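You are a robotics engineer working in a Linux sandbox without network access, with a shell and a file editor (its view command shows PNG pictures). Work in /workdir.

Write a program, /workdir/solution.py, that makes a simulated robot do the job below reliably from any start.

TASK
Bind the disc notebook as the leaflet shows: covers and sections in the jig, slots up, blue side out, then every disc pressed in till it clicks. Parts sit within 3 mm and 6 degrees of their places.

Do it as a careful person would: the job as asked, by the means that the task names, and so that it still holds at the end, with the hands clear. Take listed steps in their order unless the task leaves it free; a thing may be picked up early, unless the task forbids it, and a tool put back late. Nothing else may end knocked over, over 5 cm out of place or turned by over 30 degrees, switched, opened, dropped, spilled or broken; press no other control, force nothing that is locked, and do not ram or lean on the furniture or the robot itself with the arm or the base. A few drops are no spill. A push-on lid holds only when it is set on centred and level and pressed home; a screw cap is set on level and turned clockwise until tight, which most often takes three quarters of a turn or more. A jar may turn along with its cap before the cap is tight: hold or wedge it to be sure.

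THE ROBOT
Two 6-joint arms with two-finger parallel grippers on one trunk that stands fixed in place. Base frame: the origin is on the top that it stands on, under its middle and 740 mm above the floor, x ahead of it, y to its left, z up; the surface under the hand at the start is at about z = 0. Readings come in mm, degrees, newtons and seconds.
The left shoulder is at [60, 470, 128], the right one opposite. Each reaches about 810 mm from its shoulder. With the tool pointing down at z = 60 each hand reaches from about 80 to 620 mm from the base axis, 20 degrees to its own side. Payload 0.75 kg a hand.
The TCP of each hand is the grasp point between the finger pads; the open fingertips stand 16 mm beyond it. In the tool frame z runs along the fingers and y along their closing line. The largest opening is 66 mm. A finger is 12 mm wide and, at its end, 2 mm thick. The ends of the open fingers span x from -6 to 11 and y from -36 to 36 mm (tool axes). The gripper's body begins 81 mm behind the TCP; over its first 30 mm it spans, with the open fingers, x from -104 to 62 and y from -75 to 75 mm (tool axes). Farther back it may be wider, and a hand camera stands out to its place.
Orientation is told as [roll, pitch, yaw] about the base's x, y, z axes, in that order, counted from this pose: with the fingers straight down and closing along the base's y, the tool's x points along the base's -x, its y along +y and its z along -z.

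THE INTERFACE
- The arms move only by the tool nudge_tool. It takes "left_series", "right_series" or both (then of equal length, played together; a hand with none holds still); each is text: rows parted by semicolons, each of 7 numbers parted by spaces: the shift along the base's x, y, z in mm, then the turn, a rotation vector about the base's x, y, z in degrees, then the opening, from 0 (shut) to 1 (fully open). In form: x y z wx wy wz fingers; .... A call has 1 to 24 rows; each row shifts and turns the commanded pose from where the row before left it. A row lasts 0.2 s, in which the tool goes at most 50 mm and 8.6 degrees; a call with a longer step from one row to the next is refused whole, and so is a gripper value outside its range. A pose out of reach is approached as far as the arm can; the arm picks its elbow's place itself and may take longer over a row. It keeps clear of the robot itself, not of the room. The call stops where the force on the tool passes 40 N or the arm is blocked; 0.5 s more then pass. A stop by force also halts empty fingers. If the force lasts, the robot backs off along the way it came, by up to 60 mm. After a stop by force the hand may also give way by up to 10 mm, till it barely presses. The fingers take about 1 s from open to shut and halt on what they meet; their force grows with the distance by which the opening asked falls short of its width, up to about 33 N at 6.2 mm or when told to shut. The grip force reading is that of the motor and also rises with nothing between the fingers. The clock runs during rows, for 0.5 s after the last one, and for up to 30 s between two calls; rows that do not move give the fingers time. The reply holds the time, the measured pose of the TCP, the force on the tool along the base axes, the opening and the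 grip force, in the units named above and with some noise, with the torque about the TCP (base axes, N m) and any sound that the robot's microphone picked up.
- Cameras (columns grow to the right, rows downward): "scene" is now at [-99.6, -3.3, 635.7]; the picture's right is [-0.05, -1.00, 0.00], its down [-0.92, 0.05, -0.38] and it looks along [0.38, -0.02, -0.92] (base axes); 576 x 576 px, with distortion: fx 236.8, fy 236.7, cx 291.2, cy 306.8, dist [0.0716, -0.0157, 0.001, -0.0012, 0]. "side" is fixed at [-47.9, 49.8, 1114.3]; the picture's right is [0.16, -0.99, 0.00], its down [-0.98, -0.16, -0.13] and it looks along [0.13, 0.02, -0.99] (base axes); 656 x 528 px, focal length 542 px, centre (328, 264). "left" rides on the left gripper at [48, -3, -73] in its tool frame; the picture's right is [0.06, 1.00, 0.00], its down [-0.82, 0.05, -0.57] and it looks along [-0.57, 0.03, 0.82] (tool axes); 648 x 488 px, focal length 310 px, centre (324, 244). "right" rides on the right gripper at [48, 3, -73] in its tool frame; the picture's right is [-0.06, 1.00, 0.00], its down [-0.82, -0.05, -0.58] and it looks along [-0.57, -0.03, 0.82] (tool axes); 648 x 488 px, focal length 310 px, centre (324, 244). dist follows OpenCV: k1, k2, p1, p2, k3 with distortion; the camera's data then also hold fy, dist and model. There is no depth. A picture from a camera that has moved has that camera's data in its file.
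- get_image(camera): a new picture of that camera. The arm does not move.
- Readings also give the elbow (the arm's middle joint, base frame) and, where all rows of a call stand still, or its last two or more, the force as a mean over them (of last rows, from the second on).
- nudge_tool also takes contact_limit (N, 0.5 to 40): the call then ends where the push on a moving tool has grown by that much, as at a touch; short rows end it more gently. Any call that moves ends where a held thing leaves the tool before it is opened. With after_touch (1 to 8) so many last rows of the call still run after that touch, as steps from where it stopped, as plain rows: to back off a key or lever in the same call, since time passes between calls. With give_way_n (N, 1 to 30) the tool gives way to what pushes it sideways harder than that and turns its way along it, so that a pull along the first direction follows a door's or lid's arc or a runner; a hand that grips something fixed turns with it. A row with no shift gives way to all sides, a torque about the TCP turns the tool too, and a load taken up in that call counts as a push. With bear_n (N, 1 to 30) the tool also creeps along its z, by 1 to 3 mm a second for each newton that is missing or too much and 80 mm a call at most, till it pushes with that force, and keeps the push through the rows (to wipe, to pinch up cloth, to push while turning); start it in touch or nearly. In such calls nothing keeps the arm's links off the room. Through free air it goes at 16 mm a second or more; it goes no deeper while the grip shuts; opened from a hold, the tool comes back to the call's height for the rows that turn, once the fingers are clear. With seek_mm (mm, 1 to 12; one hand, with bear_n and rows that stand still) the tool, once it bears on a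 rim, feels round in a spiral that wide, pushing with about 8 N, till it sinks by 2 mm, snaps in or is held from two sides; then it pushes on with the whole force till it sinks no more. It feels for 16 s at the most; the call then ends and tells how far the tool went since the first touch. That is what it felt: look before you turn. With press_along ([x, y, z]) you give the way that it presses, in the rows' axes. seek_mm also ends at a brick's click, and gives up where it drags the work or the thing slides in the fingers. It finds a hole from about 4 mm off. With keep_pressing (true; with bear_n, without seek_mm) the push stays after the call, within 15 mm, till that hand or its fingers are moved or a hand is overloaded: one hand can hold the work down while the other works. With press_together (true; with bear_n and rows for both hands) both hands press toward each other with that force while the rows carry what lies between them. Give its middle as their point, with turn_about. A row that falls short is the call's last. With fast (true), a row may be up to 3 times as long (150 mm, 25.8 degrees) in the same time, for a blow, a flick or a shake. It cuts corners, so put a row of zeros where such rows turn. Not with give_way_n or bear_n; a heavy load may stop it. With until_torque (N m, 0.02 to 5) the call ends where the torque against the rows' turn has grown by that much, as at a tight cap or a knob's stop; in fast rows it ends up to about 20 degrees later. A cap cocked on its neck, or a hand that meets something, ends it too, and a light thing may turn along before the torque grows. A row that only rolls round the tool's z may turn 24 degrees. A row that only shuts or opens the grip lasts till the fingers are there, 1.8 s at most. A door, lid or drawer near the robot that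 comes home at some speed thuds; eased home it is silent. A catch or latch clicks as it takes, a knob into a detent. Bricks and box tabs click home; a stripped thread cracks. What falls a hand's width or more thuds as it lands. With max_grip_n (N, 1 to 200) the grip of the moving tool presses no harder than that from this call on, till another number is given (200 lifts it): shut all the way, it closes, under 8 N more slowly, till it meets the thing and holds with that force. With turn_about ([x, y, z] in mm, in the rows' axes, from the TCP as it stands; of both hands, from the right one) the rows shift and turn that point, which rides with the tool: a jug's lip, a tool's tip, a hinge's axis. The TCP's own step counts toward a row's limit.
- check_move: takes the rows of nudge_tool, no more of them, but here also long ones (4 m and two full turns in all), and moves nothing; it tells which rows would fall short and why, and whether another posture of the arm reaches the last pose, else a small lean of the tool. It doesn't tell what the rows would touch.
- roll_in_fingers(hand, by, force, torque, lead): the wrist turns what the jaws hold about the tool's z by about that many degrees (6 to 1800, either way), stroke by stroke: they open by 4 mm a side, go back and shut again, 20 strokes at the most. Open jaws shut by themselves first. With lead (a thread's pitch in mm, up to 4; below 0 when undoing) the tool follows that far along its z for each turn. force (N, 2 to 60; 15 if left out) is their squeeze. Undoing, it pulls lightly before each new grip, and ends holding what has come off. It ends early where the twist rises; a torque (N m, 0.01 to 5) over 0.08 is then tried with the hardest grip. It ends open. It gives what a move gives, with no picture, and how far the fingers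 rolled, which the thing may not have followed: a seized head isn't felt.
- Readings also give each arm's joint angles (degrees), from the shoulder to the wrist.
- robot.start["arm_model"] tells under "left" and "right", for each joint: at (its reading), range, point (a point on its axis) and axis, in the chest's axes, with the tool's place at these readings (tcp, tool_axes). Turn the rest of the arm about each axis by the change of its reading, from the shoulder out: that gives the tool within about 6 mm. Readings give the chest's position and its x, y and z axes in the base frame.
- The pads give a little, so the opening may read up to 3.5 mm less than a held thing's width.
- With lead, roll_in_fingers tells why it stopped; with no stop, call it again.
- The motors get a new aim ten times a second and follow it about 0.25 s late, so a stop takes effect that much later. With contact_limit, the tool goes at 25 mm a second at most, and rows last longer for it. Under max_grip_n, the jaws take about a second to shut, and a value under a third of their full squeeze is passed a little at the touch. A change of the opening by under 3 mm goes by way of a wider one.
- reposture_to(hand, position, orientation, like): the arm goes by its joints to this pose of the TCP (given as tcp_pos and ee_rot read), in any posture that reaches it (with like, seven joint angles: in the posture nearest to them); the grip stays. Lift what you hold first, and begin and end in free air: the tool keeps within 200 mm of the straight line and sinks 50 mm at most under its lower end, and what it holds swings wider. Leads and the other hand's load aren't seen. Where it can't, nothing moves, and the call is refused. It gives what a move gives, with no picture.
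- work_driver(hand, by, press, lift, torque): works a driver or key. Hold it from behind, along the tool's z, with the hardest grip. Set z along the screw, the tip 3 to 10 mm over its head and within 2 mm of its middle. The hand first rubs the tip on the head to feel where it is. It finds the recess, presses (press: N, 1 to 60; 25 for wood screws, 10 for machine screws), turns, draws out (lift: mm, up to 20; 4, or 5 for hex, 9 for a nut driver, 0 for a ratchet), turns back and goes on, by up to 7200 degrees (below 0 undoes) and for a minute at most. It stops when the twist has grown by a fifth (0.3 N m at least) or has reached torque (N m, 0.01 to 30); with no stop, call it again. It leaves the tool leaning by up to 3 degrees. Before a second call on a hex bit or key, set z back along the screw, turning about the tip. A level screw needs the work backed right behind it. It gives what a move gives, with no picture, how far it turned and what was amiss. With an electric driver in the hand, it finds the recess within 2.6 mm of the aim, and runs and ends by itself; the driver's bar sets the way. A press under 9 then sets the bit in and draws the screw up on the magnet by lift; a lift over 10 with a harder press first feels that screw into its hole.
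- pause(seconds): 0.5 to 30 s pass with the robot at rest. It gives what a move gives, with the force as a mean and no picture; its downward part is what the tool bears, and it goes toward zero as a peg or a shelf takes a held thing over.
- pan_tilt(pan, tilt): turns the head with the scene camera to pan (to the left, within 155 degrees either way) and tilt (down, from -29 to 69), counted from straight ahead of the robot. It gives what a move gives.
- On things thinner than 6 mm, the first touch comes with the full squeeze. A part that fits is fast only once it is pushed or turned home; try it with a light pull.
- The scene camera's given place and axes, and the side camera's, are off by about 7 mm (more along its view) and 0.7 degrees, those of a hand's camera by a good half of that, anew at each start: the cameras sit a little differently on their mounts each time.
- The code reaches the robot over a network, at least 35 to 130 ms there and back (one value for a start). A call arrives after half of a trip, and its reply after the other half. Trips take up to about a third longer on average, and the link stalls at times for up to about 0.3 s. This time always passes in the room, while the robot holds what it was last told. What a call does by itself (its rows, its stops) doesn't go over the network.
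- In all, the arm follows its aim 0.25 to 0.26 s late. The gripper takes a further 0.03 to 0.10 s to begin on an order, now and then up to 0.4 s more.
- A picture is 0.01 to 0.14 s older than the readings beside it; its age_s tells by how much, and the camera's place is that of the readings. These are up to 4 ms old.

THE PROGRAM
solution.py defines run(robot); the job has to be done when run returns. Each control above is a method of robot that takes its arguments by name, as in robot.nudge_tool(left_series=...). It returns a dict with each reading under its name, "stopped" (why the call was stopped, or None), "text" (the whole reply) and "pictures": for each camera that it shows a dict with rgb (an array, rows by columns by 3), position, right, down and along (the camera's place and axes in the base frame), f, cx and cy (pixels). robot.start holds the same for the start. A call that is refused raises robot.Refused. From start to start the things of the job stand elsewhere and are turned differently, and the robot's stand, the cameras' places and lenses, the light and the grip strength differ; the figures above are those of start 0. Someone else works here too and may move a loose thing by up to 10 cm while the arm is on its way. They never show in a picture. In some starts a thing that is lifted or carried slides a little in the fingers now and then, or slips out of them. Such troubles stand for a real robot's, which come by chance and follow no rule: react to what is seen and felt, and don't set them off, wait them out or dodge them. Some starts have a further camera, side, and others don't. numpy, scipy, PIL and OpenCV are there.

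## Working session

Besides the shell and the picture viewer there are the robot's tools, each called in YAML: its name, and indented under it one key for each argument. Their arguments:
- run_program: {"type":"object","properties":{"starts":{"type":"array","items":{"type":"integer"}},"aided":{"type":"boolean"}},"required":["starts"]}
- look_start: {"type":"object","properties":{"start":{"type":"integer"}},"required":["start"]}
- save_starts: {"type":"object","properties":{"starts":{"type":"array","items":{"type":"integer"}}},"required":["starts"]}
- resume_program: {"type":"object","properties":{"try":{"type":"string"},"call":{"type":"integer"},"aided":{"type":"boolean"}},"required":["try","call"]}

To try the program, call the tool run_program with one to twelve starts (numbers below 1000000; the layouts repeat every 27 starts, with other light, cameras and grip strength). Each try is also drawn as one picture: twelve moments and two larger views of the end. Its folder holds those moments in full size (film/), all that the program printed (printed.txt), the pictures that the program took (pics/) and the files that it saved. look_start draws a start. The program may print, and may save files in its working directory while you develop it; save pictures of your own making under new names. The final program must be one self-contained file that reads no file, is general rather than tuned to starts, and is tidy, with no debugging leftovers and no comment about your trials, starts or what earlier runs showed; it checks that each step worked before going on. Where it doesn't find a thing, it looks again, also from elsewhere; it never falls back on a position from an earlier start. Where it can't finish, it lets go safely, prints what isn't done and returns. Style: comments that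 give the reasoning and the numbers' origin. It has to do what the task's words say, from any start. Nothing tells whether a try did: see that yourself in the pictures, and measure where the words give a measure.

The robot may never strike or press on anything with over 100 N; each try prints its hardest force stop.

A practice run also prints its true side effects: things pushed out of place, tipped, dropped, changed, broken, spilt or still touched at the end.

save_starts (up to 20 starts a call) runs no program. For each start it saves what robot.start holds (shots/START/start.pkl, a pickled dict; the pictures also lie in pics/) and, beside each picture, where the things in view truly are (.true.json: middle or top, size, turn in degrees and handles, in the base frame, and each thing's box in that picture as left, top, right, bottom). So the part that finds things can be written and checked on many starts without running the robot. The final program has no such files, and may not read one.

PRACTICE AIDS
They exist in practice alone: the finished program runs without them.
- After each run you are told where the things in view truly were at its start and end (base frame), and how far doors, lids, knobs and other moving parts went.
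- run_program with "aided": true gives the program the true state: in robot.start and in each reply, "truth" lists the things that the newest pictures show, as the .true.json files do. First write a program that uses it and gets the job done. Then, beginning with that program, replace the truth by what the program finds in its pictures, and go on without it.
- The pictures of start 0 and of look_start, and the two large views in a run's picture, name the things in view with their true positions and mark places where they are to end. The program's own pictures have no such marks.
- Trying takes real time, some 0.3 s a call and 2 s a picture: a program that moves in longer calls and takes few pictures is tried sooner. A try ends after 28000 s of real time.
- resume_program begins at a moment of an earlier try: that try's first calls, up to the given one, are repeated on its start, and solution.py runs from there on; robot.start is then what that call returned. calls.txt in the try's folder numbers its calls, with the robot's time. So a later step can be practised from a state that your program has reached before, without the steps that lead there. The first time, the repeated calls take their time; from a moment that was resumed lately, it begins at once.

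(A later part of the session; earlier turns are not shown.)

```bash
cd /workdir && cat src/c_scene.py src/d_calib.py src/e_job.py
```

```text
# ------------------------------------------------------------ finding things

def colour_maps(view):
    """For each colour of the job, how well each pixel has it, from 0 to 1.

    Hue and saturation are taken after scaling the channels so that the table's wood, the commonest
    warm colour around the robot's foot, has its usual tint; that removes the camera's colour cast.
    """
    rgb = cv2.GaussianBlur(view.rgb.astype(np.float32), (0, 0), 0.6) + 1
    pixels = view.project(lattice(np.arange(0, 400, 8), np.arange(-400, 401, 8), [0]))
    some = at_pixels(rgb, pixels[view.shows(pixels)])
    green, blue = some[:, 1] / some[:, 0], some[:, 2] / some[:, 0]
    woody = (green > 0.62) & (green < 0.95) & (blue > 0.35) & (blue < green - 0.12) & (some[:, 0] > 60)
    wood = np.median(some[woody], 0) if woody.sum() > 50 else np.array([160.0, 128, 88])
    rgb *= (np.array([1.0, 0.80, 0.55]) / wood).astype(np.float32)
    hue, saturation, value = cv2.split(cv2.cvtColor(rgb, cv2.COLOR_RGB2HSV))

    def rising(x, low, high):
        return np.clip((x - low) / (high - low), 0, 1)

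    def near(middle, width):
        return rising(np.abs((hue - middle + 180) % 360 - 180), width + 6, width)

    lit = rising(value, 0.15, 0.3)
    return {
        'red': near(5, 11) * rising(saturation, 0.32, 0.5) * lit,
        'pink': near(335, 18) * rising(saturation, 0.15, 0.3) * lit,
        'yellow': near(54, 9) * rising(saturation, 0.38, 0.5) * lit,
        'blue': near(218, 22) * rising(saturation, 0.18, 0.35) * lit,
        'white': rising(saturation, 0.22, 0.14) * rising(value, 0.75, 1.0),
        'black': rising(value + 0.5 * saturation, 0.8, 0.55),
        'wood': near(33, 9) * rising(saturation, 0.25, 0.35) * rising(saturation, 0.8, 0.7) * rising(value, 0.2, 0.4),
        'steel': rising(saturation, 0.3, 0.18) * rising(value, 0.3, 0.45),
        'dark': rising(value, 0.6, 0.15),
    }


def spread_out(grid, points):
    """Model points at each (x, y, yaw) of the grid: an array of grid by points by 3."""
    c, s = np.cos(np.radians(grid[:, 2:])), np.sin(np.radians(grid[:, 2:]))
    x, y, z = np.asarray(points, float).T
    return np.stack([grid[:, :1] + c * x - s * y, grid[:, 1:2] + s * x + c * y, np.tile(z, (len(grid), 1))], -1)


def search(score, xs, ys, yaws, keep=1):
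    """The best distinct (x, y, yaw) on a grid, each refined, as (score, place) from the best down."""
    grid = np.stack(np.meshgrid(xs, ys, yaws, indexing='ij'), -1).reshape(-1, 3).astype(float)
    scores = np.concatenate([score(grid[k:k + 4000]) for k in range(0, len(grid), 4000)])
    steps = np.array([axis[1] - axis[0] if len(axis) > 1 else 0 for axis in (xs, ys, yaws)], float)
    nearby = lattice(*[(0, -1, 1, -2, 2)] * 3) * steps
    found = []
    for _ in range(keep):
        place = grid[np.argmax(scores)]
        scores[np.linalg.norm(grid[:, :2] - place[:2], axis=1) < 15] = -np.inf
        for size in (0.5, 0.25, 0.1):
            trial = place + nearby * size
            results = score(trial)
            place = trial[np.argmax(results)]
        found.append((float(results.max()), place))
    return sorted(found, key=lambda item: -item[0])


def around(T, shift, angle):
    """Axes for a search within `shift` mm and `angle` degrees of a pose."""
    steps = np.arange(-shift, shift + 1, 4 if shift < 50 else 6)
    return T[0, 3] + steps, T[1, 3] + steps, yaw_of(T) + np.arange(-angle, angle + 1, 2 if shift < 50 else 4)


def colour_score(view, groups):
    """Score function from (map, model points, weight) groups: the weighted means of the maps there."""
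    def score(grid):
        total = 0
        for image, points, weight in groups:
            pixels = view.project(spread_out(grid, points))
            shown = view.shows(pixels, 0)
            # Points out of sight count as nothing only once most of them are.
            count = np.maximum(shown.sum(1), 0.6 * len(points))
            total = total + weight * (at_pixels(image, pixels) * shown).sum(1) / count
        return total
    return score


def edge_evidence(view, shape, T):
    """Mean contrast across the shape's edges, each point capped so that no single edge decides."""
    seen, pixels, normals = shape.outline(view, T)
    if len(seen) < 0.25 * len(shape.points):
        return 0.0
    return float(np.mean(np.minimum(find_edges(view, pixels, normals, 1)[1], 0.8)))


def jig_score(view, maps, rise=0.0):
    """Score function for the jig: a dark slot within a wooden rim, and four bright screws."""
    along, up = np.linspace(-80, 80, 9), (0, 0, rise)
    dark = cv2.GaussianBlur(maps['dark'], (0, 0), 1.0)
    rim = np.r_[lattice(along, (-21, 21), [MOUTH[2]]), lattice((-99, 99), (-15, 0, 15), [MOUTH[2]])] + up
    plate = lattice((-115, 115), (-20, 0, 20), [PLATE[2]]) + up
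    size = view.focal[0] / view.T[2, 3]     # pixels per mm, roughly
    spots = cv2.GaussianBlur(maps['steel'], (0, 0), 3 * size) - cv2.GaussianBlur(maps['steel'], (0, 0), 8 * size)
    return colour_score(view, [(dark, lattice(along, [0], [45]) + up, 1.5), (dark, rim, -1.5),
                               (maps['wood'], rim, 0.7), (maps['wood'], plate, 0.3), (spots, SCREWS + up, 3.0)])


def jig_candidates(view):
    """Poses of the jig in a wide view, likeliest first."""
    score = jig_score(view, colour_maps(view))
    found = []
    for fit, (x, y, yaw) in search(score, np.arange(50, 420, 7), np.arange(-250, 251, 10), np.arange(0, 180, 6), 6):
        # The slot's dark part shifts with the light, so the edges get several starts across it.
        for across in (-8, 0, 8):
            T = upright(x, y, 0, yaw) @ pose((0, across, 0))
            T = track([view], JIG, T, (30, 30, 4, 0.5, 0.5, 10), (4, 3, 2, 1.5)).T
            found.append((edge_evidence(view, JIG, T) + 0.2 * fit, T))
    distinct = []
    for _, T in sorted(found, key=lambda item: -item[0]):
        if all(np.linalg.norm(T[:2, 3] - other[:2, 3]) > 40 for other in distinct):
            distinct.append(T)
    return distinct


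def find_stand(views, pockets, near=None):
    """The disc stand, by the red discs in the given pockets. Returns its pose and how red these are (0 to 1).

    The pockets repeat every 40 mm, so red counts against a pose wherever that has no disc: in the
    gaps, in the empty pockets and beyond the rows' ends.
    """
    reds = [cv2.GaussianBlur(cv2.dilate(colour_maps(view)['red'], np.ones((2, 2))), (0, 0),
                             2.5 * view.focal[0] / view.T[2, 3]) for view in views]      # by about 2.5 mm
    spots = np.array([(0, 0, 14), (0, -10, 10), (0, 10, 10), (0, 0, 4)])
    vacant = np.r_[np.delete(POCKETS, pockets, 0), POCKETS[[0, 4]] - (40, 0, 0), POCKETS[[3, 6]] + (40, 0, 0)]
    on = (POCKETS[pockets][:, None] + spots).reshape(-1, 3)
    off = np.r_[(vacant[:, None] + spots[1:3]).reshape(-1, 3),
                (POCKETS[:, None] + [(-20, 0, 8), (20, 0, 8)]).reshape(-1, 3)]

    def tally(grid, points):
        """For each place of the grid, the sum of red over the points in sight, and their number."""
        red = count = 0
        for view, image in zip(views, reds):
            pixels = view.project(spread_out(grid, points))
            shown = view.shows(pixels, 0)
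            red, count = red + (at_pixels(image, pixels) * shown).sum(1), count + shown.sum(1)
        return red, count

    def score(grid):
        # In the whole table, only places near something red are worth the full test.
        worth = tally(grid, on[:1])[0] > (0.15 if near is None else -1)
        result, (red, count) = np.full(len(grid), -1e3), tally(grid[worth], on)
        result[worth] = red - 0.3 * count - 1.2 * tally(grid[worth], off)[0]
        return result

    axes = (np.arange(-40, 420, 8), np.arange(-440, 441, 8), np.arange(0, 360, 6)) if near is None else around(*near)
    _, place = search(score, *axes, keep=3)[0]
    red, count = tally(place[None], on)
    return upright(place[0], place[1], 0, place[2]), float(red[0] / max(count[0], len(spots)))


def find_rack(view, colours, bays=None, near=None):
    """The rack, by the coloured top edges of the sheets in it.

    Its frame has x along the sheets and y across the bays. Without `bays` (colour: bay number, -2
    to 2) every order of the colours is tried. Returns its pose, the bays and the score (0 to 1).
    """
    maps = colour_maps(view)
    # Black and white are common in the room as well, so they say less.
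    weights = np.array([0.4 if colour in ('black', 'white') else 1.0 for colour in colours])
    stack = np.dstack([cv2.GaussianBlur(maps[colour], (0, 0), 0.8) for colour in colours]) * weights / weights.sum()
    along = np.linspace(-80, 80, 6)
    on = lattice(along, [0], (TOP - 2, TOP - 12))
    off = np.r_[lattice(along, [0], [TOP + 12]), lattice((-98, 98), [0], (TOP - 2, TOP - 12))]
    points = np.concatenate([np.r_[on, off] + (0, RACK_PITCH * bay, 0) for bay in range(-2, 3)])
    signs = np.r_[np.full(len(on), 1 / len(on)), np.full(len(off), -0.8 / len(off))]
    orders = np.array([[bays[colour] + 2 for colour in colours]] if bays
                      else list(itertools.permutations(range(5), len(colours))))

    def by_order(grid):
        pixels = view.project(spread_out(grid, points))
        values = at_pixels(stack, pixels) * view.shows(pixels, 0)[..., None]
        fits = np.einsum('gbpc,p->gbc', values.reshape(len(grid), 5, len(signs), -1), signs)
        return fits[:, orders, np.arange(len(colours))].sum(-1)

    if near is None:
        axes = np.arange(0, 400, 8), np.arange(-400, 401, 12), np.arange(0, 360 if bays else 180, 5)
        coloured = stack[..., weights == 1].sum(-1)
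        coloured = cv2.dilate(coloured, np.ones((7, 7))) > 0.5 / weights.sum()
        middles = lattice([0], RACK_PITCH * np.arange(-2, 3), [TOP - 5])

        def score(grid):
            # Only places with a strong colour in some bay are worth the full test.
            worth = at_pixels(coloured, view.project(spread_out(grid, middles))).sum(1) >= min(2, len(colours))
            result = np.full(len(grid), -1.0)
            result[worth] = by_order(grid[worth]).max(1) if worth.any() else 0
            return result
    else:
        axes = around(*near)

        def score(grid):
            return by_order(grid).max(1)
    fit, place = search(score, *axes, keep=4)[0]
    order = orders[np.argmax(by_order(place[None])[0])] - 2
    return upright(place[0], place[1], 0, place[2]), dict(zip(colours, order.tolist())), fit


def colour_at(views, colour, points, hidden_by=()):
    """How well the model points that the views show have a colour, from 0 to 1."""
    values = [[]]
    for view in views:
        pixels = view.project(points)
        seen = view.shows(pixels) & ~blocked(points, view.T[:3, 3], hidden_by)
        values.append(at_pixels(colour_maps(view)[colour], pixels[seen]))
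    values = np.concatenate(values)
    return float(values.mean()) if len(values) else 0.0


def find_pack(view, jig, front, last, discs=()):
    """The middle of the white section's top edge, as x and y in the jig's frame, and a score.

    Across the slot it lies between a step to pink and a step to yellow; along it, the notches are
    dark lines. Only steps count, since the discs tint and shade the sheets. `last` is where it
    was, and `discs` are the poses of the discs that hide parts of it.
    """
    red, green, blue = cv2.split(2 * np.log(view.soft + 2))
    pink, yellow, light = np.clip(red - green, -0.2, 0.6), np.clip(green - blue, -0.2, 0.8), view.soft.max(2)
    lines = np.clip((cv2.GaussianBlur(light, (0, 0), 5) - cv2.GaussianBlur(light, (0, 0), 1.2)) / 2, -1, 1)
    solids = [disc_solid(T) for T in discs]

    def in_sight(xs):
        points = carry(jig, lattice(xs, [last[1]], [TOP])[:, None] + lattice((-2, 2), (-5, 0, 5), [0])).reshape(-1, 3)
        seen = view.shows(view.project(points)) & ~blocked(points, view.T[:3, 3], solids)
        return xs[seen.reshape(len(xs), -1).all(1)]

    def mean(image, xs, ys, shifts):
        if len(xs) == 0:
            return np.zeros(len(shifts))
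        return between_pixels(image, view.project(carry(jig, lattice(xs, ys, [TOP]) + shifts[:, None]))).mean(1)

    tabs, notches = in_sight((TABS[:, :1] + np.arange(-4, 5, 2)).ravel()), in_sight(NOTCHES)
    ys, step = lattice([last[0]], np.arange(-12, 12.01, 0.1), [0]), np.array([0.5, 1.2, 2.0])
    across = sum(mean(image, tabs, side * (3 + step), ys) - mean(image, tabs, side * (3 - step), ys)
                 for image, side in ((pink, front), (yellow, -front)))
    xs = lattice(np.arange(-4, 4.01, 0.1), [ys[np.argmax(across), 1]], [-1])
    along = mean(lines, notches, np.arange(-7, 8, 2), xs) - 0.01 * (xs[:, 0] - last[0]) ** 2
    return xs[np.argmax(along), :2], float(across.max())


def held_disc(view, tool, last):
    """The middle of the disc between the pads in the tool frame, or None. `last` is where it was.

    The hand's camera lies in the disc's plane, so it sees a red bar whose two ends are tangents.
    """
    eye = carry(inverse(tool), view.T[:3, 3]) * (1, 0, 1)
    pads = np.array([PAD_X, 0, TIP - 2]) - eye
    angles = np.arctan2(pads[0], pads[2]) + np.radians(np.arange(-25, 25.01, 0.05))
    rays = np.column_stack([np.sin(angles), 0 * angles, np.cos(angles)])
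    # A strip of the picture along the bar, 12 rows and 5 columns to the millimetre.
    across = np.arange(-3, 3.01, 0.2)
    points = eye + np.linalg.norm(pads) * rays[:, None] + lattice([0], across, [0])
    strip = between_pixels(view.soft, view.project(carry(tool, points)))
    # The disc's lit end has 0.6 by this measure and its shaded end 0.3; pink has up to 0.25 and wood 0.1.
    redness = np.log(strip[..., 0] + 1) - np.log(strip[..., 1:].max(2) + 1)
    redness = np.maximum(redness - np.interp(np.arange(len(rays)), (400, 600), (0.1, 0.25))[:, None], 0)
    # The rim mirrors what is behind it, and that has edges of its own. So each end is matched by its
    # whole outline: flat over 2 mm and then chamfered, with the redder side inward.
    slope = np.minimum(np.linalg.norm(np.roll(strip, 3, 0) - np.roll(strip, -3, 0), axis=2), 2.0)
    fall = np.clip(np.roll(redness, 4, 0) - np.roll(redness, -4, 0), -0.3, 0.3)
    columns = np.arange(4, len(across) - 4)
    chamfer = np.round(12 * np.maximum(np.abs(across[columns]) - 1, 0)).astype(int)
    centres = lattice(PAD_X + np.arange(-14, 14, 0.2), [0], np.arange(TIP - 14, TIP + 16, 0.2))
    sight = centres - eye
    middle, half = np.arctan2(sight[:, 0], sight[:, 2]), np.arcsin(DISC_RADIUS / np.linalg.norm(sight, axis=1))
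    # The red between the ends counts, and what is not red counts against; a long slide is unlikely.
    red = np.cumsum(np.clip((redness[:, np.abs(across) < 1.5].mean(1) - 0.08) / 0.08, -1, 1))
    score = -0.4 * np.log(1 + ((centres - last) ** 2).sum(1) / 4)
    filled = 0
    for way in (-1, 1):
        rows = np.clip(np.arange(len(rays))[:, None] - way * chamfer, 0, len(rays) - 1)
        match = np.max([(slope + 8 * way * fall)[rows, columns + shift].mean(1) for shift in range(-4, 5)], 0)
        score += np.interp(middle + way * half, angles, match)
        filled += way * np.interp(middle + way * half, angles, red)
    best = np.argmax(score + filled / 100)
    return centres[best] if filled[best] > 100 else None


# --------------------------------------------------------------- calibration

def fit_mount(pictures, mount):
    """The hand camera's pose in the tool frame, from the outline of the open fingers.

    The fingers are dark and stand still in the picture, so the brightest value of each pixel over
    several pictures shows them on a clean, light ground.
    """
    view = View({**pictures[0], 'rgb': np.max([p['rgb'] for p in pictures], 0)}, mount)
    light = cv2.GaussianBlur(np.minimum(view.soft.max(2), 11), (0, 0), 1.5)
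    _, pixels, normals = FINGERS.outline(view, np.eye(4))
    # Each normal is turned to point away from its own finger's axis.
    axis = view.project(FINGERS.points * [0, 1, 1] + [PAD_X, 0, -3])
    outward = normals * np.sign(((pixels - axis) * normals).sum(1, keepdims=True))
    shifts = lattice(*[np.arange(-15, 15.1, 1.5)] * 3)
    pixels = view.project(FINGERS.points + shifts[:, None])
    contrast = (at_pixels(light, pixels + 4 * outward) - at_pixels(light, pixels - 4 * outward)).mean(1)
    T = pose(shifts[np.argmax(contrast)])
    fit = track([view], FINGERS, T, (6, 6, 6, 0.3, 0.3, 0.3), (5, 3, 2, 2))
    note('mount', fit.share)
    return inverse(fit.T) @ mount


def best_track(views, shape, starts, spread, kicks, enough, others=(), tries=60, prior=None):
    """Track from several first guesses, then from kicks off the best one until the share is `enough`.

    Parallel edges a few millimetres apart trap a single fit; a kick of that size frees it. With a
    `prior`, a fit far from that pose has to be clearly better to count.
    """
    def attempt(T):
        return track(views, shape, T, spread, (8, 6, 4, 3, 2, 2), others, prior)

    def merit(fit):
        drift = 0 if prior is None else np.linalg.norm(gap(np.eye(4), inverse(prior) @ fit.T) / spread)
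        return fit.share - 0.02 * drift

    best = max(map(attempt, starts), key=merit)
    for kick in np.random.default_rng(0).normal(size=(tries, 6)):
        if best.share >= enough:
            break
        best = max(best, attempt(best.T @ twist(kick * kicks)), key=merit)
    return best


def lock_on_jig(view, guess):
    """The jig's pose in a near view whose camera may be off by centimetres and degrees."""
    maps, steps = colour_maps(view), np.arange(-48, 49, 4)
    starts = [upright(x, y, rise, yaw) for rise in (-16, 0, 16)
              for _, (x, y, yaw) in search(jig_score(view, maps, rise), guess[0, 3] + steps, guess[1, 3] + steps,
                                           yaw_of(guess) + np.arange(-10, 11, 2), 2)]
    fit = best_track([view], JIG, starts, (20, 20, 20, 5, 5, 5), (6, 5, 8, 2.5, 2.5, 0.7), 0.8, tries=120)
    return track([view], JIG, fit.T, (20, 20, 20, 5, 5, 5), (3, 2, 2))


def adjust(arms, sightings, jig):
    """Fit the arms' joint zeros, their cameras' aim and the jig's place to sightings of the jig.

    A sighting is (side, joint readings, the jig's pose in the camera, its covariance). The jig
    stands level on the table. Returns its pose and each sighting's misfit, in standard deviations.
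    """
    tips = pose((0, 0, TIP))
    # Beside the picture's own doubt, the arm's flex differs a little from pose to pose.
    flex = np.diag([0.4, 0.4, 0.4, 0.15, 0.15, 0.15]) ** 2
    whiteners = [np.linalg.cholesky(np.linalg.inv(4 * s[3] + flex)).T for s in sightings]
    # Joint zeros may be off by degrees; the camera is tied to the fingertips by their outline.
    doubt = np.r_[np.full(6, 2.0), np.full(3, 0.3), np.full(3, 0.5)]

    def unpack(x):
        own = dict(zip(arms, x[3:].reshape(-1, 12)))
        mounts = {side: tips @ twist(own[side][6:]) @ inverse(tips) @ arms[side].fitted_mount for side in arms}
        return upright(x[0], x[1], 0, x[2]), own, mounts

    def misfits(x):
        T, own, mounts = unpack(x)
        return np.array([W @ gap(np.eye(4), inverse(T) @ arms[side].chain(q + own[side][:6])[0] @ mounts[side] @ seen)
                         for W, (side, q, seen, _) in zip(whiteners, sightings)])

    first = np.r_[jig[:2, 3], yaw_of(jig), np.concatenate([np.r_[a.zeros, np.zeros(6)] for a in arms.values()])]
    x = least_squares(lambda x: np.r_[misfits(x).ravel(), (x[3:].reshape(-1, 12) / doubt).ravel(),
                                      (x[:3] - first[:3]) / (15, 15, 2)], first, loss='soft_l1', f_scale=2).x
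    jig, own, mounts = unpack(x)
    for side, arm in arms.items():
        arm.zeros, arm.mount = own[side][:6], mounts[side]
    return jig, np.sqrt(np.mean(misfits(x) ** 2, 1))


# ------------------------------------------------------------------- the job

TRAVEL = 235.0      # TCP height for long moves: over the sheets, and the hand's body over the leaflet (265 mm)
CARRY = TOP + 22    # a carried sheet's lower edge
GRIP_DEPTH = 25.0   # how far the fingertips reach down a sheet: well past its notches, 11 mm deep
DISC_OPENING = 31   # clears a disc that leans 11 mm aside in its pocket, and the neighbours, 40 mm off
ROOMY = 168.0       # from this far off the base's axis the hand fits over a disc with little or no tilt
# The lean keeps the wrist within reach when a sheet is held high over the jig.
SHEET_GRIP = tips_at((0, 0, -GRIP_DEPTH), (-1, 0), 18)


def disc_grip(lean=0.0):
    """The fingertips go 2 mm past a disc's middle, and so stay 5 mm above the sheets."""
    return tips_at((0, 0, -2), (0, 1), lean)


class Bench:
    """The two arms and what is known of the things on the table.

    The jig's frame is turned so that its x points to the rack's end of it, and the rack's x points
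    the same way.
    """

    def __init__(self, robot):
        self.link = Link(robot)
        self.arms = {side: Arm(self.link, side) for side in ('left', 'right')}
        self.sightings = []
        self.jig = self.rack = self.stand = self.bays = self.sheet_side = self.disc_side = None
        self.front = None                       # the side of the jig (+1 or -1 along y) that blue will face
        self.watch = np.eye(4)                  # corrects the watching hand's camera to the jig
        self.stacked = []
        self.pockets = list(range(len(POCKETS)))
        self.bound = []
        self.slid = np.zeros(3)                 # how far the hand has slid the stand
        self.pack = np.zeros(2)                 # the white section's top edge in the jig's frame, as last seen
        self.source = None                      # the tool's pose where the held part was taken, and its lift
        self.last_pocket = None

    @property
    def sheet_arm(self):
        return self.arms[self.sheet_side]

    @property
    def disc_arm(self):
        return self.arms[self.disc_side]

    @property
    def outward(self):
        """The jig's side (+1 or -1 along y) that is away from the robot."""
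        return np.sign(self.jig[0, 1])

    def at_jig(self, position, ahead, lean=0.0):
        """A tool pose given in the jig's frame."""
        return self.jig @ tool_pose(position, ahead, lean)

    def rise(self, arm):
        """Straight up, until the hand and what it holds are above the sheets."""
        arm.move(raised(arm.planned(), max(TRAVEL - 12 - arm.planned()[2, 3], 0)), step=20)

    def park(self, arm):
        """Up, then out to the arm's own side, where it hides nothing from the head."""
        if arm.planned()[2, 3] < TRAVEL - 20:
            self.rise(arm)
        arm.move(tool_pose((260, 440 if arm.side == 'left' else -440, TRAVEL + 30), (1, 0)), step=45)

    def head_views(self):
        """The head's view straight ahead and, for as long as the caller goes on, to the sides."""
        for pan, tilt in ((0, 68), (30, 68), (-30, 68), (0, 55), (60, 68), (-60, 68)):
            if np.abs(np.subtract(self.link.now['head pan, tilt'], (pan, tilt))).max() > 2:
                self.link.call('pan_tilt', pan=pan, tilt=tilt)
            yield View(self.link.picture('scene'))

    def survey(self):
        """Find the jig, the rack and the stand, and share out the work between the arms."""
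        for arm in self.arms.values():
            arm.anchor()
            self.park(arm)
        best = [(0.0,)] * 3     # for each of them, its best match as a share of a sure one, and what was found
        for view in self.head_views():
            jig = jig_candidates(view)[0]
            rack, bays, coloured = find_rack(view, list(SHEETS))
            stand, red = find_stand([view], self.pockets)
            found = (edge_evidence(view, JIG, jig) / 0.5, jig), (coloured / 0.55, rack, bays), (red / 0.8, stand)
            best = [max(pair, key=lambda item: item[0]) for pair in zip(best, found)]
            note('survey', [item[0] for item in found], bays)
            if min(item[0] for item in best) > 1:
                break
        if min(item[0] for item in best) < 0.6:
            raise Unfinished('the jig, the sheets and the discs were not all found')
        (_, jig), (_, self.rack, self.bays), (_, self.stand) = best
        self.jig = upright(*jig[:2, 3], 0, yaw_of(jig))
        self.sheet_side, self.disc_side = ('left', 'right')[::1 if self.rack[1, 3] > self.stand[1, 3] else -1]
        if carry(inverse(self.jig), self.rack[:3, 3])[0] < 0:
            self.jig = self.jig @ upright(0, 0, 0, 180)
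        if self.rack[:3, 0] @ self.jig[:3, 0] < 0:
            self.rack = self.rack @ upright(0, 0, 0, 180)
            self.bays = {colour: -bay for colour, bay in self.bays.items()}

    def sight_jig(self, arm, goal):
        """Look at the jig from a pose, and keep the sighting if its edges fit."""
        arm.move(goal)
        view = arm.look()
        fit = lock_on_jig(view, self.jig)
        note('sight', fit.share)
        if fit.share > 0.68:
            self.sightings.append((arm.side, arm.joints(), inverse(view.T) @ fit.T, fit.covariance))

    def calibrate(self, arm, end, first_picture):
        """Look at the jig from several poses over the arm's own end of it (+1 or -1 along x)."""
        pictures = [first_picture, self.link.picture(arm.side)]
        arm.move(self.at_jig((end * 150, 0, TRAVEL + 15), (-end, 0)), step=45)
        pictures.append(self.link.picture(arm.side))
        arm.move(self.at_jig((end * 90, 0, 220), (-end, 0)))
        pictures.append(self.link.picture(arm.side))
        arm.mount = arm.fitted_mount = fit_mount(pictures, arm.mount)
        outward = self.outward
        # Place along and across the jig, height, swing to the side and lean: like the poses of the work.
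        looks = [self.at_jig((end * along, outward * across, z), (-end, outward * sideways), lean)
                 for along, across, z, sideways, lean in
                 ((90, 0, 220, 0, 0), (110, 30, 190, -0.25, 10), (70, 0, 175, 0.25, -8), (140, 15, 190, 0, 24),
                  (60, 20, 185, -0.1, 0), (85, 0, 175, 0.1, 5))]
        if arm is self.disc_arm:
            looks += [self.at_jig((end * along, outward * across, z), (0, outward))
                      for along, across, z in ((40, 0, 200), (-40, 10, 180), (0, 25, 170))]
        for rise in (0, 12, 24):
            for goal in looks:
                self.sight_jig(arm, raised(goal, rise))
            while self.sightings:
                self.jig, misfit = adjust(self.arms, self.sightings, self.jig)
                note('jig', self.jig[:2, 3], yaw_of(self.jig), misfit, arm.zeros, gap(arm.fitted_mount, arm.mount))
                if misfit.max() < 2.5:
                    break
                del self.sightings[np.argmax(misfit)]
            if sum(side == arm.side for side, *_ in self.sightings) >= len(looks) - 1:
                arm.move(self.at_jig((end * 200, outward * 15, 230), (-end, 0)))
                return
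        raise Unfinished(f'the {arm.side} hand did not get a clear sight of the jig')
```

```bash
cd /workdir && cat src/f_sheets.py src/z_run.py
```

```text
    # ---------------------------------------------------------------- sheets

    def in_rack(self):
        return [colour for colour in SHEETS if colour not in self.stacked]

    def bay(self, colour):
        return self.rack @ pose((0, RACK_PITCH * self.bays[colour], TOP))

    def over_rack(self, y):
        """The tool's pose for looking along the sheets in the rack, from y across it."""
        return self.rack @ tool_pose((60, y, TOP + 83), (-1, 0))

    def seek_rack(self):
        """Find the rack again, from the head, after someone has moved it."""
        self.park(self.sheet_arm)
        for view in self.head_views():
            rack, _, fit = find_rack(view, self.in_rack(), self.bays, (self.rack, 120, 40))
            note('seek rack', rack[:2, 3], yaw_of(rack), fit)
            if fit > 0.35:
                self.rack = rack
                break
        self.sheet_arm.move(self.rack @ tool_pose((60, 0, TRAVEL), (-1, 0)), step=45)

    def sight_rack(self, bay, aside):
        """Look into the rack from `aside` mm to both sides of a bay, and fit its pose. Returns the two views."""
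        arm, left = self.sheet_arm, self.in_rack()
        arm.opening = FULL_OPENING
        for _ in range(4):
            views = []
            for y in (aside, -aside):
                arm.move(self.over_rack(RACK_PITCH * bay + y))
                views.append(arm.look())
            for shift, angle in ((24, 8), (110, 32)):
                starts = [find_rack(view, left, self.bays, (self.rack, shift, angle))[0] for view in views]
                fit = best_track(views, rack_shape(self.bays, left), starts + [self.rack], (6, 6, 0.7, 0.3, 0.3, 3),
                                 (3, 3, 0, 0, 0, 1), 0.75, tries=10)
                if fit.share > 0.65:        # the many parallel edges give a wrong pose a share of up to a half
                    break
            note('rack', fit.T[:3, 3], yaw_of(fit.T), fit.share)
            if fit.share > 0.48:
                self.rack = upright(*fit.T[:2, 3], 0, yaw_of(fit.T))
                return views
            self.seek_rack()
        raise Unfinished('the rack was not found')

    def read_rack(self):
        """Tell from close by which sheet stands in which bay, and which way the blue side faces."""
        both = self.sight_rack(0, 25)
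        solids = placed(self.rack, rack_shape(self.bays, SHEETS).solids)
        face = lattice(np.arange(-80, 81, 10), [3.5], (-15, -25, -35))

        def inward(bay):
            return -1 if bay > 0 else 1

        def match(views, colour, bay, points):
            return colour_at(views, colour, carry(self.rack, points * (1, inward(bay), 1) + (0, RACK_PITCH * bay, TOP)),
                             solids)

        # The blue cover's inside is as pale as the white section, so the top edges count as well.
        scores = [[match(both, colour, bay, face) + match(both, colour, bay, TABS) for bay in range(-2, 3)]
                  for colour in SHEETS]
        self.bays = dict(zip(SHEETS, (linear_sum_assignment(scores, maximize=True)[1] - 2).tolist()))
        # From 70 mm aside, the face shows over its neighbour even if the cover leans away.
        bay = self.bays['blue']
        self.sheet_arm.move(self.over_rack(RACK_PITCH * bay + 70 * inward(bay)))
        blue = match([self.sheet_arm.look()], 'blue', bay, face)
        self.front = inward(bay) if blue > 0.4 else -inward(bay)
        note('front', self.front, blue, self.bays, np.array(scores).ravel())

    def sight_sheet(self, colour, aside):
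        """A sheet's pose in the rack, stood upright, or None if it is not there."""
        views = self.sight_rack(self.bays[colour], aside)
        # In its bay a sheet can lean by 2 degrees and slide lengthwise.
        starts = [self.bay(colour) @ pose((x, y, 0), turn((-0.6 * y, 0, 0)))
                  for x, y in ((0, 0), (0, 2.5), (0, -2.5), (15, 0), (-15, 0))]
        others = placed(self.rack, rack_shape(self.bays, [c for c in self.in_rack() if c != colour]).solids)
        fit = best_track(views, SHEET[colour], starts, (4, 3, 0.7, 2, 0.3, 0.7), (2, 2, 0, 1, 0, 0.3), 0.8,
                         others, tries=10, prior=self.bay(colour))
        match = colour_at(views, colour, carry(fit.T, TABS))
        note(colour, gap(np.eye(4), inverse(self.bay(colour)) @ fit.T), fit.share, match)
        return upright(*fit.T[:2, 3], TOP, yaw_of(fit.T)) if fit.share > 0.48 and match > 0.3 else None

    def hover_over_sheet(self, colour):
        """Bring the open fingers just above a sheet in the rack. Returns the pose in which to grip it."""
        arm = self.sheet_arm
        for aside in (18, 26, 12, 34):
            sheet = self.sight_sheet(colour, aside)
            if sheet is None:
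                continue
            arm.opening = 36            # passes between the neighbours, 45 mm to either side
            arm.move(raised(sheet, GRIP_DEPTH + 42) @ SHEET_GRIP)
            arm.settle(raised(sheet, GRIP_DEPTH + 14) @ SHEET_GRIP, 1.0)
            # One last look, in case the rack has been moved meanwhile.
            fit = track([arm.look()], rack_shape(self.bays, self.in_rack()), self.rack, (1.5, 1.5, 1, 0.5, 0.5, 0.7))
            note('last look', gap(self.rack, fit.T), fit.share)
            if fit.share > 0.5:
                return sheet @ SHEET_GRIP
            arm.move(raised(sheet, 90) @ SHEET_GRIP)
        raise Unfinished(f'the {colour} sheet was not found')

    def take_sheet(self, colour):
        arm = self.sheet_arm
        for _ in range(3):
            grip = self.hover_over_sheet(colour)
            if arm.lower(grip, step=10) and arm.take(SHEETS[colour]):
                note('taken', gap(grip, arm.pose()), arm.held_width)
                self.source = grip, CARRY - FLOOR
                arm.move(raised(grip, 45), raised(grip, CARRY - FLOOR), step=25)
                return
            note('missed', arm.reading('opening'))
            arm.grip(36)
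            arm.move(raised(grip, 90))
        raise Unfinished(f'the {colour} sheet could not be gripped')

    def take_post(self):
        """Put the disc hand where its camera sees the jig's front, and tie that camera to the jig."""
        arm, side = self.disc_arm, self.front
        arm.move(self.at_jig((-200, 150 * side, 230), (4, -3 * side), 10),
                 self.at_jig((-200, 150 * side, 115), (4, -3 * side), 27))
        fit = best_track([arm.look()], JIG, [self.jig], (3, 3, 3, 0.4, 0.4, 0.4), (2.5, 2.5, 2.5, 0.3, 0.3, 0.3), 0.8,
                         tries=20, prior=self.jig)
        note('post', gap(self.jig, fit.T), fit.share)
        self.watch = self.jig @ inverse(fit.T) if fit.share > 0.5 else np.eye(4)

    def watching(self):
        view = self.disc_arm.look()
        view.T = self.watch @ view.T
        return view

    def watch_sheet(self, view, colour, expected, starts, spread, kicks):
        """Track a sheet at the jig in a picture from the watching hand."""
        others = self.sheet_arm.solids()[:2] + placed(self.jig, JIG.solids)
        return best_track([view], SHEET[colour], starts, spread, kicks, 0.85, others, tries=25, prior=expected)

    def shows_face(self, view, colour):
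        """Whether the foremost sheet in the jig has this colour, judged above the jig's wall."""
        face = lattice(np.arange(-70, 71, 10), [0], (-18, -26, -34))
        return colour_at([view], colour, carry(self.in_slot(0, FLOOR), face)) > 0.35

    def sheet_grip(self, colour, grip):
        """The tool's pose on the held sheet as it is now: it can slide and turn between the pads."""
        view, expected = self.watching(), self.sheet_arm.pose() @ inverse(grip)
        for shifts in ([0], (0, -15, 15, -30, 30, -45, 45)):
            starts = [expected @ twist((x, 0, -slide, 0, tilt, 0))
                      for x, slide, tilt in lattice(shifts, (0, 7, 14, 21), (0, -6, 6))]
            fit = self.watch_sheet(view, colour, expected, starts, (10, 0.8, 10, 0.8, 10, 0.8), (5, 0, 5, 0, 5, 0))
            if fit.share > 0.7:
                break
        change = gap(np.eye(4), inverse(expected) @ fit.T)
        note('in hand', change, fit.share)
        return inverse(twist(change * (1, 0, 1, 0, 1, 0))) @ grip if fit.share > 0.6 else grip

    def in_slot(self, y, z, lean=0.0):
        """A sheet's pose with its lower edge at y (toward the front) and z, leaning back by `lean`."""
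        return self.jig @ pose((0, self.front * y, z), turn((self.front * lean, 0, 0))) @ pose((0, 0, SHEET_HEIGHT))

    def insert_sheet(self, colour):
        """Carry the held sheet to the jig and set it in front of the others."""
        arm, thickness, grip = self.sheet_arm, SHEETS[colour], SHEET_GRIP
        behind = sum(SHEETS[c] for c in self.stacked)
        tight, room = behind + thickness / 2 - SLOT[1], 2 * SLOT[1] - behind - thickness
        if behind:
            # It is let go where the rear fingertip is still above the sheets behind it.
            y, lean, drop = tight + min(0.7 * room, 6.5), 0.7, GRIP_DEPTH + 1
        else:
            # The first cover is too thin to stand, so it is left leaning on the rear wall.
            y, lean, drop = tight + 4.5, 3.5, 2
        # Across first and then along the slot, which keeps well away from the robot's post.
        along = max(carry(inverse(self.jig), arm.pose()[:3, 3])[0], 150)
        above = self.in_slot(tight + 9, CARRY)
        arm.move(above @ pose((along, 0, 0)) @ grip, above @ grip, step=25)
        for _ in range(3):
            grip = self.sheet_grip(colour, grip)
            arm.settle(self.in_slot(tight + 9, TOP + 8) @ grip, 1.0)
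            if arm.lower(self.in_slot(tight + 8, TOP - 14) @ grip, 9):
                arm.move(self.in_slot(y + 1, MOUTH[2] + 16) @ grip, step=12)
                grip = self.sheet_grip(colour, grip)
                arm.settle(self.in_slot(y, MOUTH[2] + 7) @ grip)
                depth = carry(grip, (PAD_X, 0, TIP))[2] + GRIP_DEPTH if behind else 0
                if arm.lower(self.in_slot(y, FLOOR + drop - depth, lean) @ grip):
                    note('lowered', gap(arm.planned(), arm.pose()), arm.reading('contact_force'))
                    self.stacked.append(colour)
                    arm.grip(thickness + 7)
                    arm.move(raised(arm.planned(), GRIP_DEPTH + 22), step=10)
                    return
            note('held up')
            arm.move(raised(arm.planned(), CARRY - carry(arm.planned() @ inverse(grip), (0, 0, -SHEET_HEIGHT))[2]),
                     above @ grip, step=15)
        raise Unfinished(f'the {colour} sheet would not go into the jig')

    def square_up(self, y):
        """Pinch the sheets in the jig together, which stands them upright with their middle at y."""
        arm = self.sheet_arm
        pinch = self.in_slot(y, FLOOR) @ SHEET_GRIP
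        arm.opening = FULL_OPENING
        arm.move(raised(pinch, 50))
        arm.lower(raised(pinch, 8), 9)
        arm.settle(pinch, 0.5)
        arm.grip(0)
        note('pinch', arm.reading('opening'), gap(pinch, arm.pose()))
        arm.grip(sum(SHEETS[c] for c in self.stacked) + 24)
        arm.move(raised(pinch, 55), step=12)

    def press_sheet(self, top):
        """Push down a sheet that has stuck, with the shut fingertips across its top edge. Returns the height felt."""
        arm = self.sheet_arm
        x, y, _ = carry(inverse(self.jig) @ top, (12.5, 0, 0))
        press = self.jig @ tips_at((x, y, TOP), (0, self.outward))
        height = top[2, 3] - TOP + 15
        arm.opening = 0
        arm.move(raised(arm.planned(), height), raised(press, height + 10))
        arm.settle(raised(press, height))
        arm.push(raised(press, -16), step=4)        # about 12 N
        felt = carry(arm.pose(), (PAD_X, 0, TIP))[2]
        note('felt', felt)
        arm.move(raised(press, 45), step=12)
        return felt

    def seat_sheet(self, colour):
        """Square up the pack, and see that its newest sheet is down and leaves the way in free."""
        pack = sum(SHEETS[c] for c in self.stacked)
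        middle = 0.0 if len(self.stacked) == len(SHEETS) else pack / 2 - SLOT[1] + 0.8
        y = middle + (pack - SHEETS[colour]) / 2
        felt_down = False
        for _ in range(5):
            if len(self.stacked) > 1:
                self.square_up(middle)
            starts = [self.in_slot(y + dy, FLOOR + dz, lean) for dy, lean in ((0, 0), (3, 6), (0, -5))
                      for dz in (0, 8, 18)]
            view = self.watching()
            fit = self.watch_sheet(view, colour, self.in_slot(y, FLOOR), starts, (1.5, 4, 5, 4, 1, 0.5),
                                   (0, 2, 4, 2, 0, 0))
            seen = fit.share > 0.57 and self.shows_face(view, colour)
            _, top_y, top_z = carry(inverse(self.jig), fit.T[:3, 3])
            note('seated', self.front * top_y - y, top_z, fit.share, seen)
            tr(self, 'cover', 0); tr(self, 'section', 0)
            # The camera gives the height to about 3 mm; where it is in doubt, the touch decides.
            if seen and top_z > TOP + (8 if felt_down else 3.5):
                felt_down = self.press_sheet(fit.T) < TOP + 3
            elif seen and (self.front * top_y < y + 5 or colour == 'blue'):
                return
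            elif len(self.stacked) == 1:
                self.square_up(middle - 2)
        raise Unfinished(f'the {colour} sheet does not stand in its place')

    def centre_pack(self):
        """Stand the white section over the slot's middle, since the discs take their places from it."""
        arm, aim = self.sheet_arm, 0.0
        for attempt in range(4):
            arm.opening = FULL_OPENING
            arm.move(self.at_jig((85, 0, 190), (-1, 0)))
            (_, y), fit = find_pack(arm.look(), self.jig, self.front, self.pack)
            y *= self.front
            note('pack', y, fit)
            if fit > 0.4 and abs(y) < 1.3 + 0.3 * attempt:
                return
            aim = np.clip(aim - 0.3 * y, -2.5, 2.5)
            self.square_up(aim)

    def place_sheet(self, colour):
        """Bring a sheet from the rack into the jig, starting afresh if the hand is stopped or loses it."""
        arm = self.sheet_arm
        for _ in range(4):
            try:
                if not arm.held_width:
                    self.take_sheet(colour)
                self.insert_sheet(colour)
            except Blocked:
                note('blocked')
                self.rise(arm)
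            except Slipped:
                note('slipped')
                print(f'The {colour} sheet slipped out of the hand.')
                # It can be saved where it has dropped into the jig, or back into its bay.
                self.rise(arm)
                if self.shows_face(self.watching(), colour):
                    self.stacked.append(colour)
            if colour in self.stacked:
                return
        raise Unfinished(f'the {colour} sheet could not be brought into the jig')

    def stack_sheets(self):
        for colour in self.in_rack():
            self.place_sheet(colour)
            self.seat_sheet(colour)
            checkpoint(self, colour)
        self.centre_pack()
        self.park(self.sheet_arm)
        checkpoint(self, 'centred')


def run(robot):
    bench = Bench(robot)
    try:
        bench.bind()
    except (Unfinished, robot.Refused) as trouble:
        print(f'Not done: {trouble}. Sheets not in the jig: {", ".join(bench.in_rack()) or "none"}; '
              f'discs not pressed in: {len(NOTCHES) - len(bench.bound)}.')
    else:
        print('The notebook is bound: five sheets in order, blue side out, and seven discs clicked in.')
    finally:
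        bench.withdraw()
```

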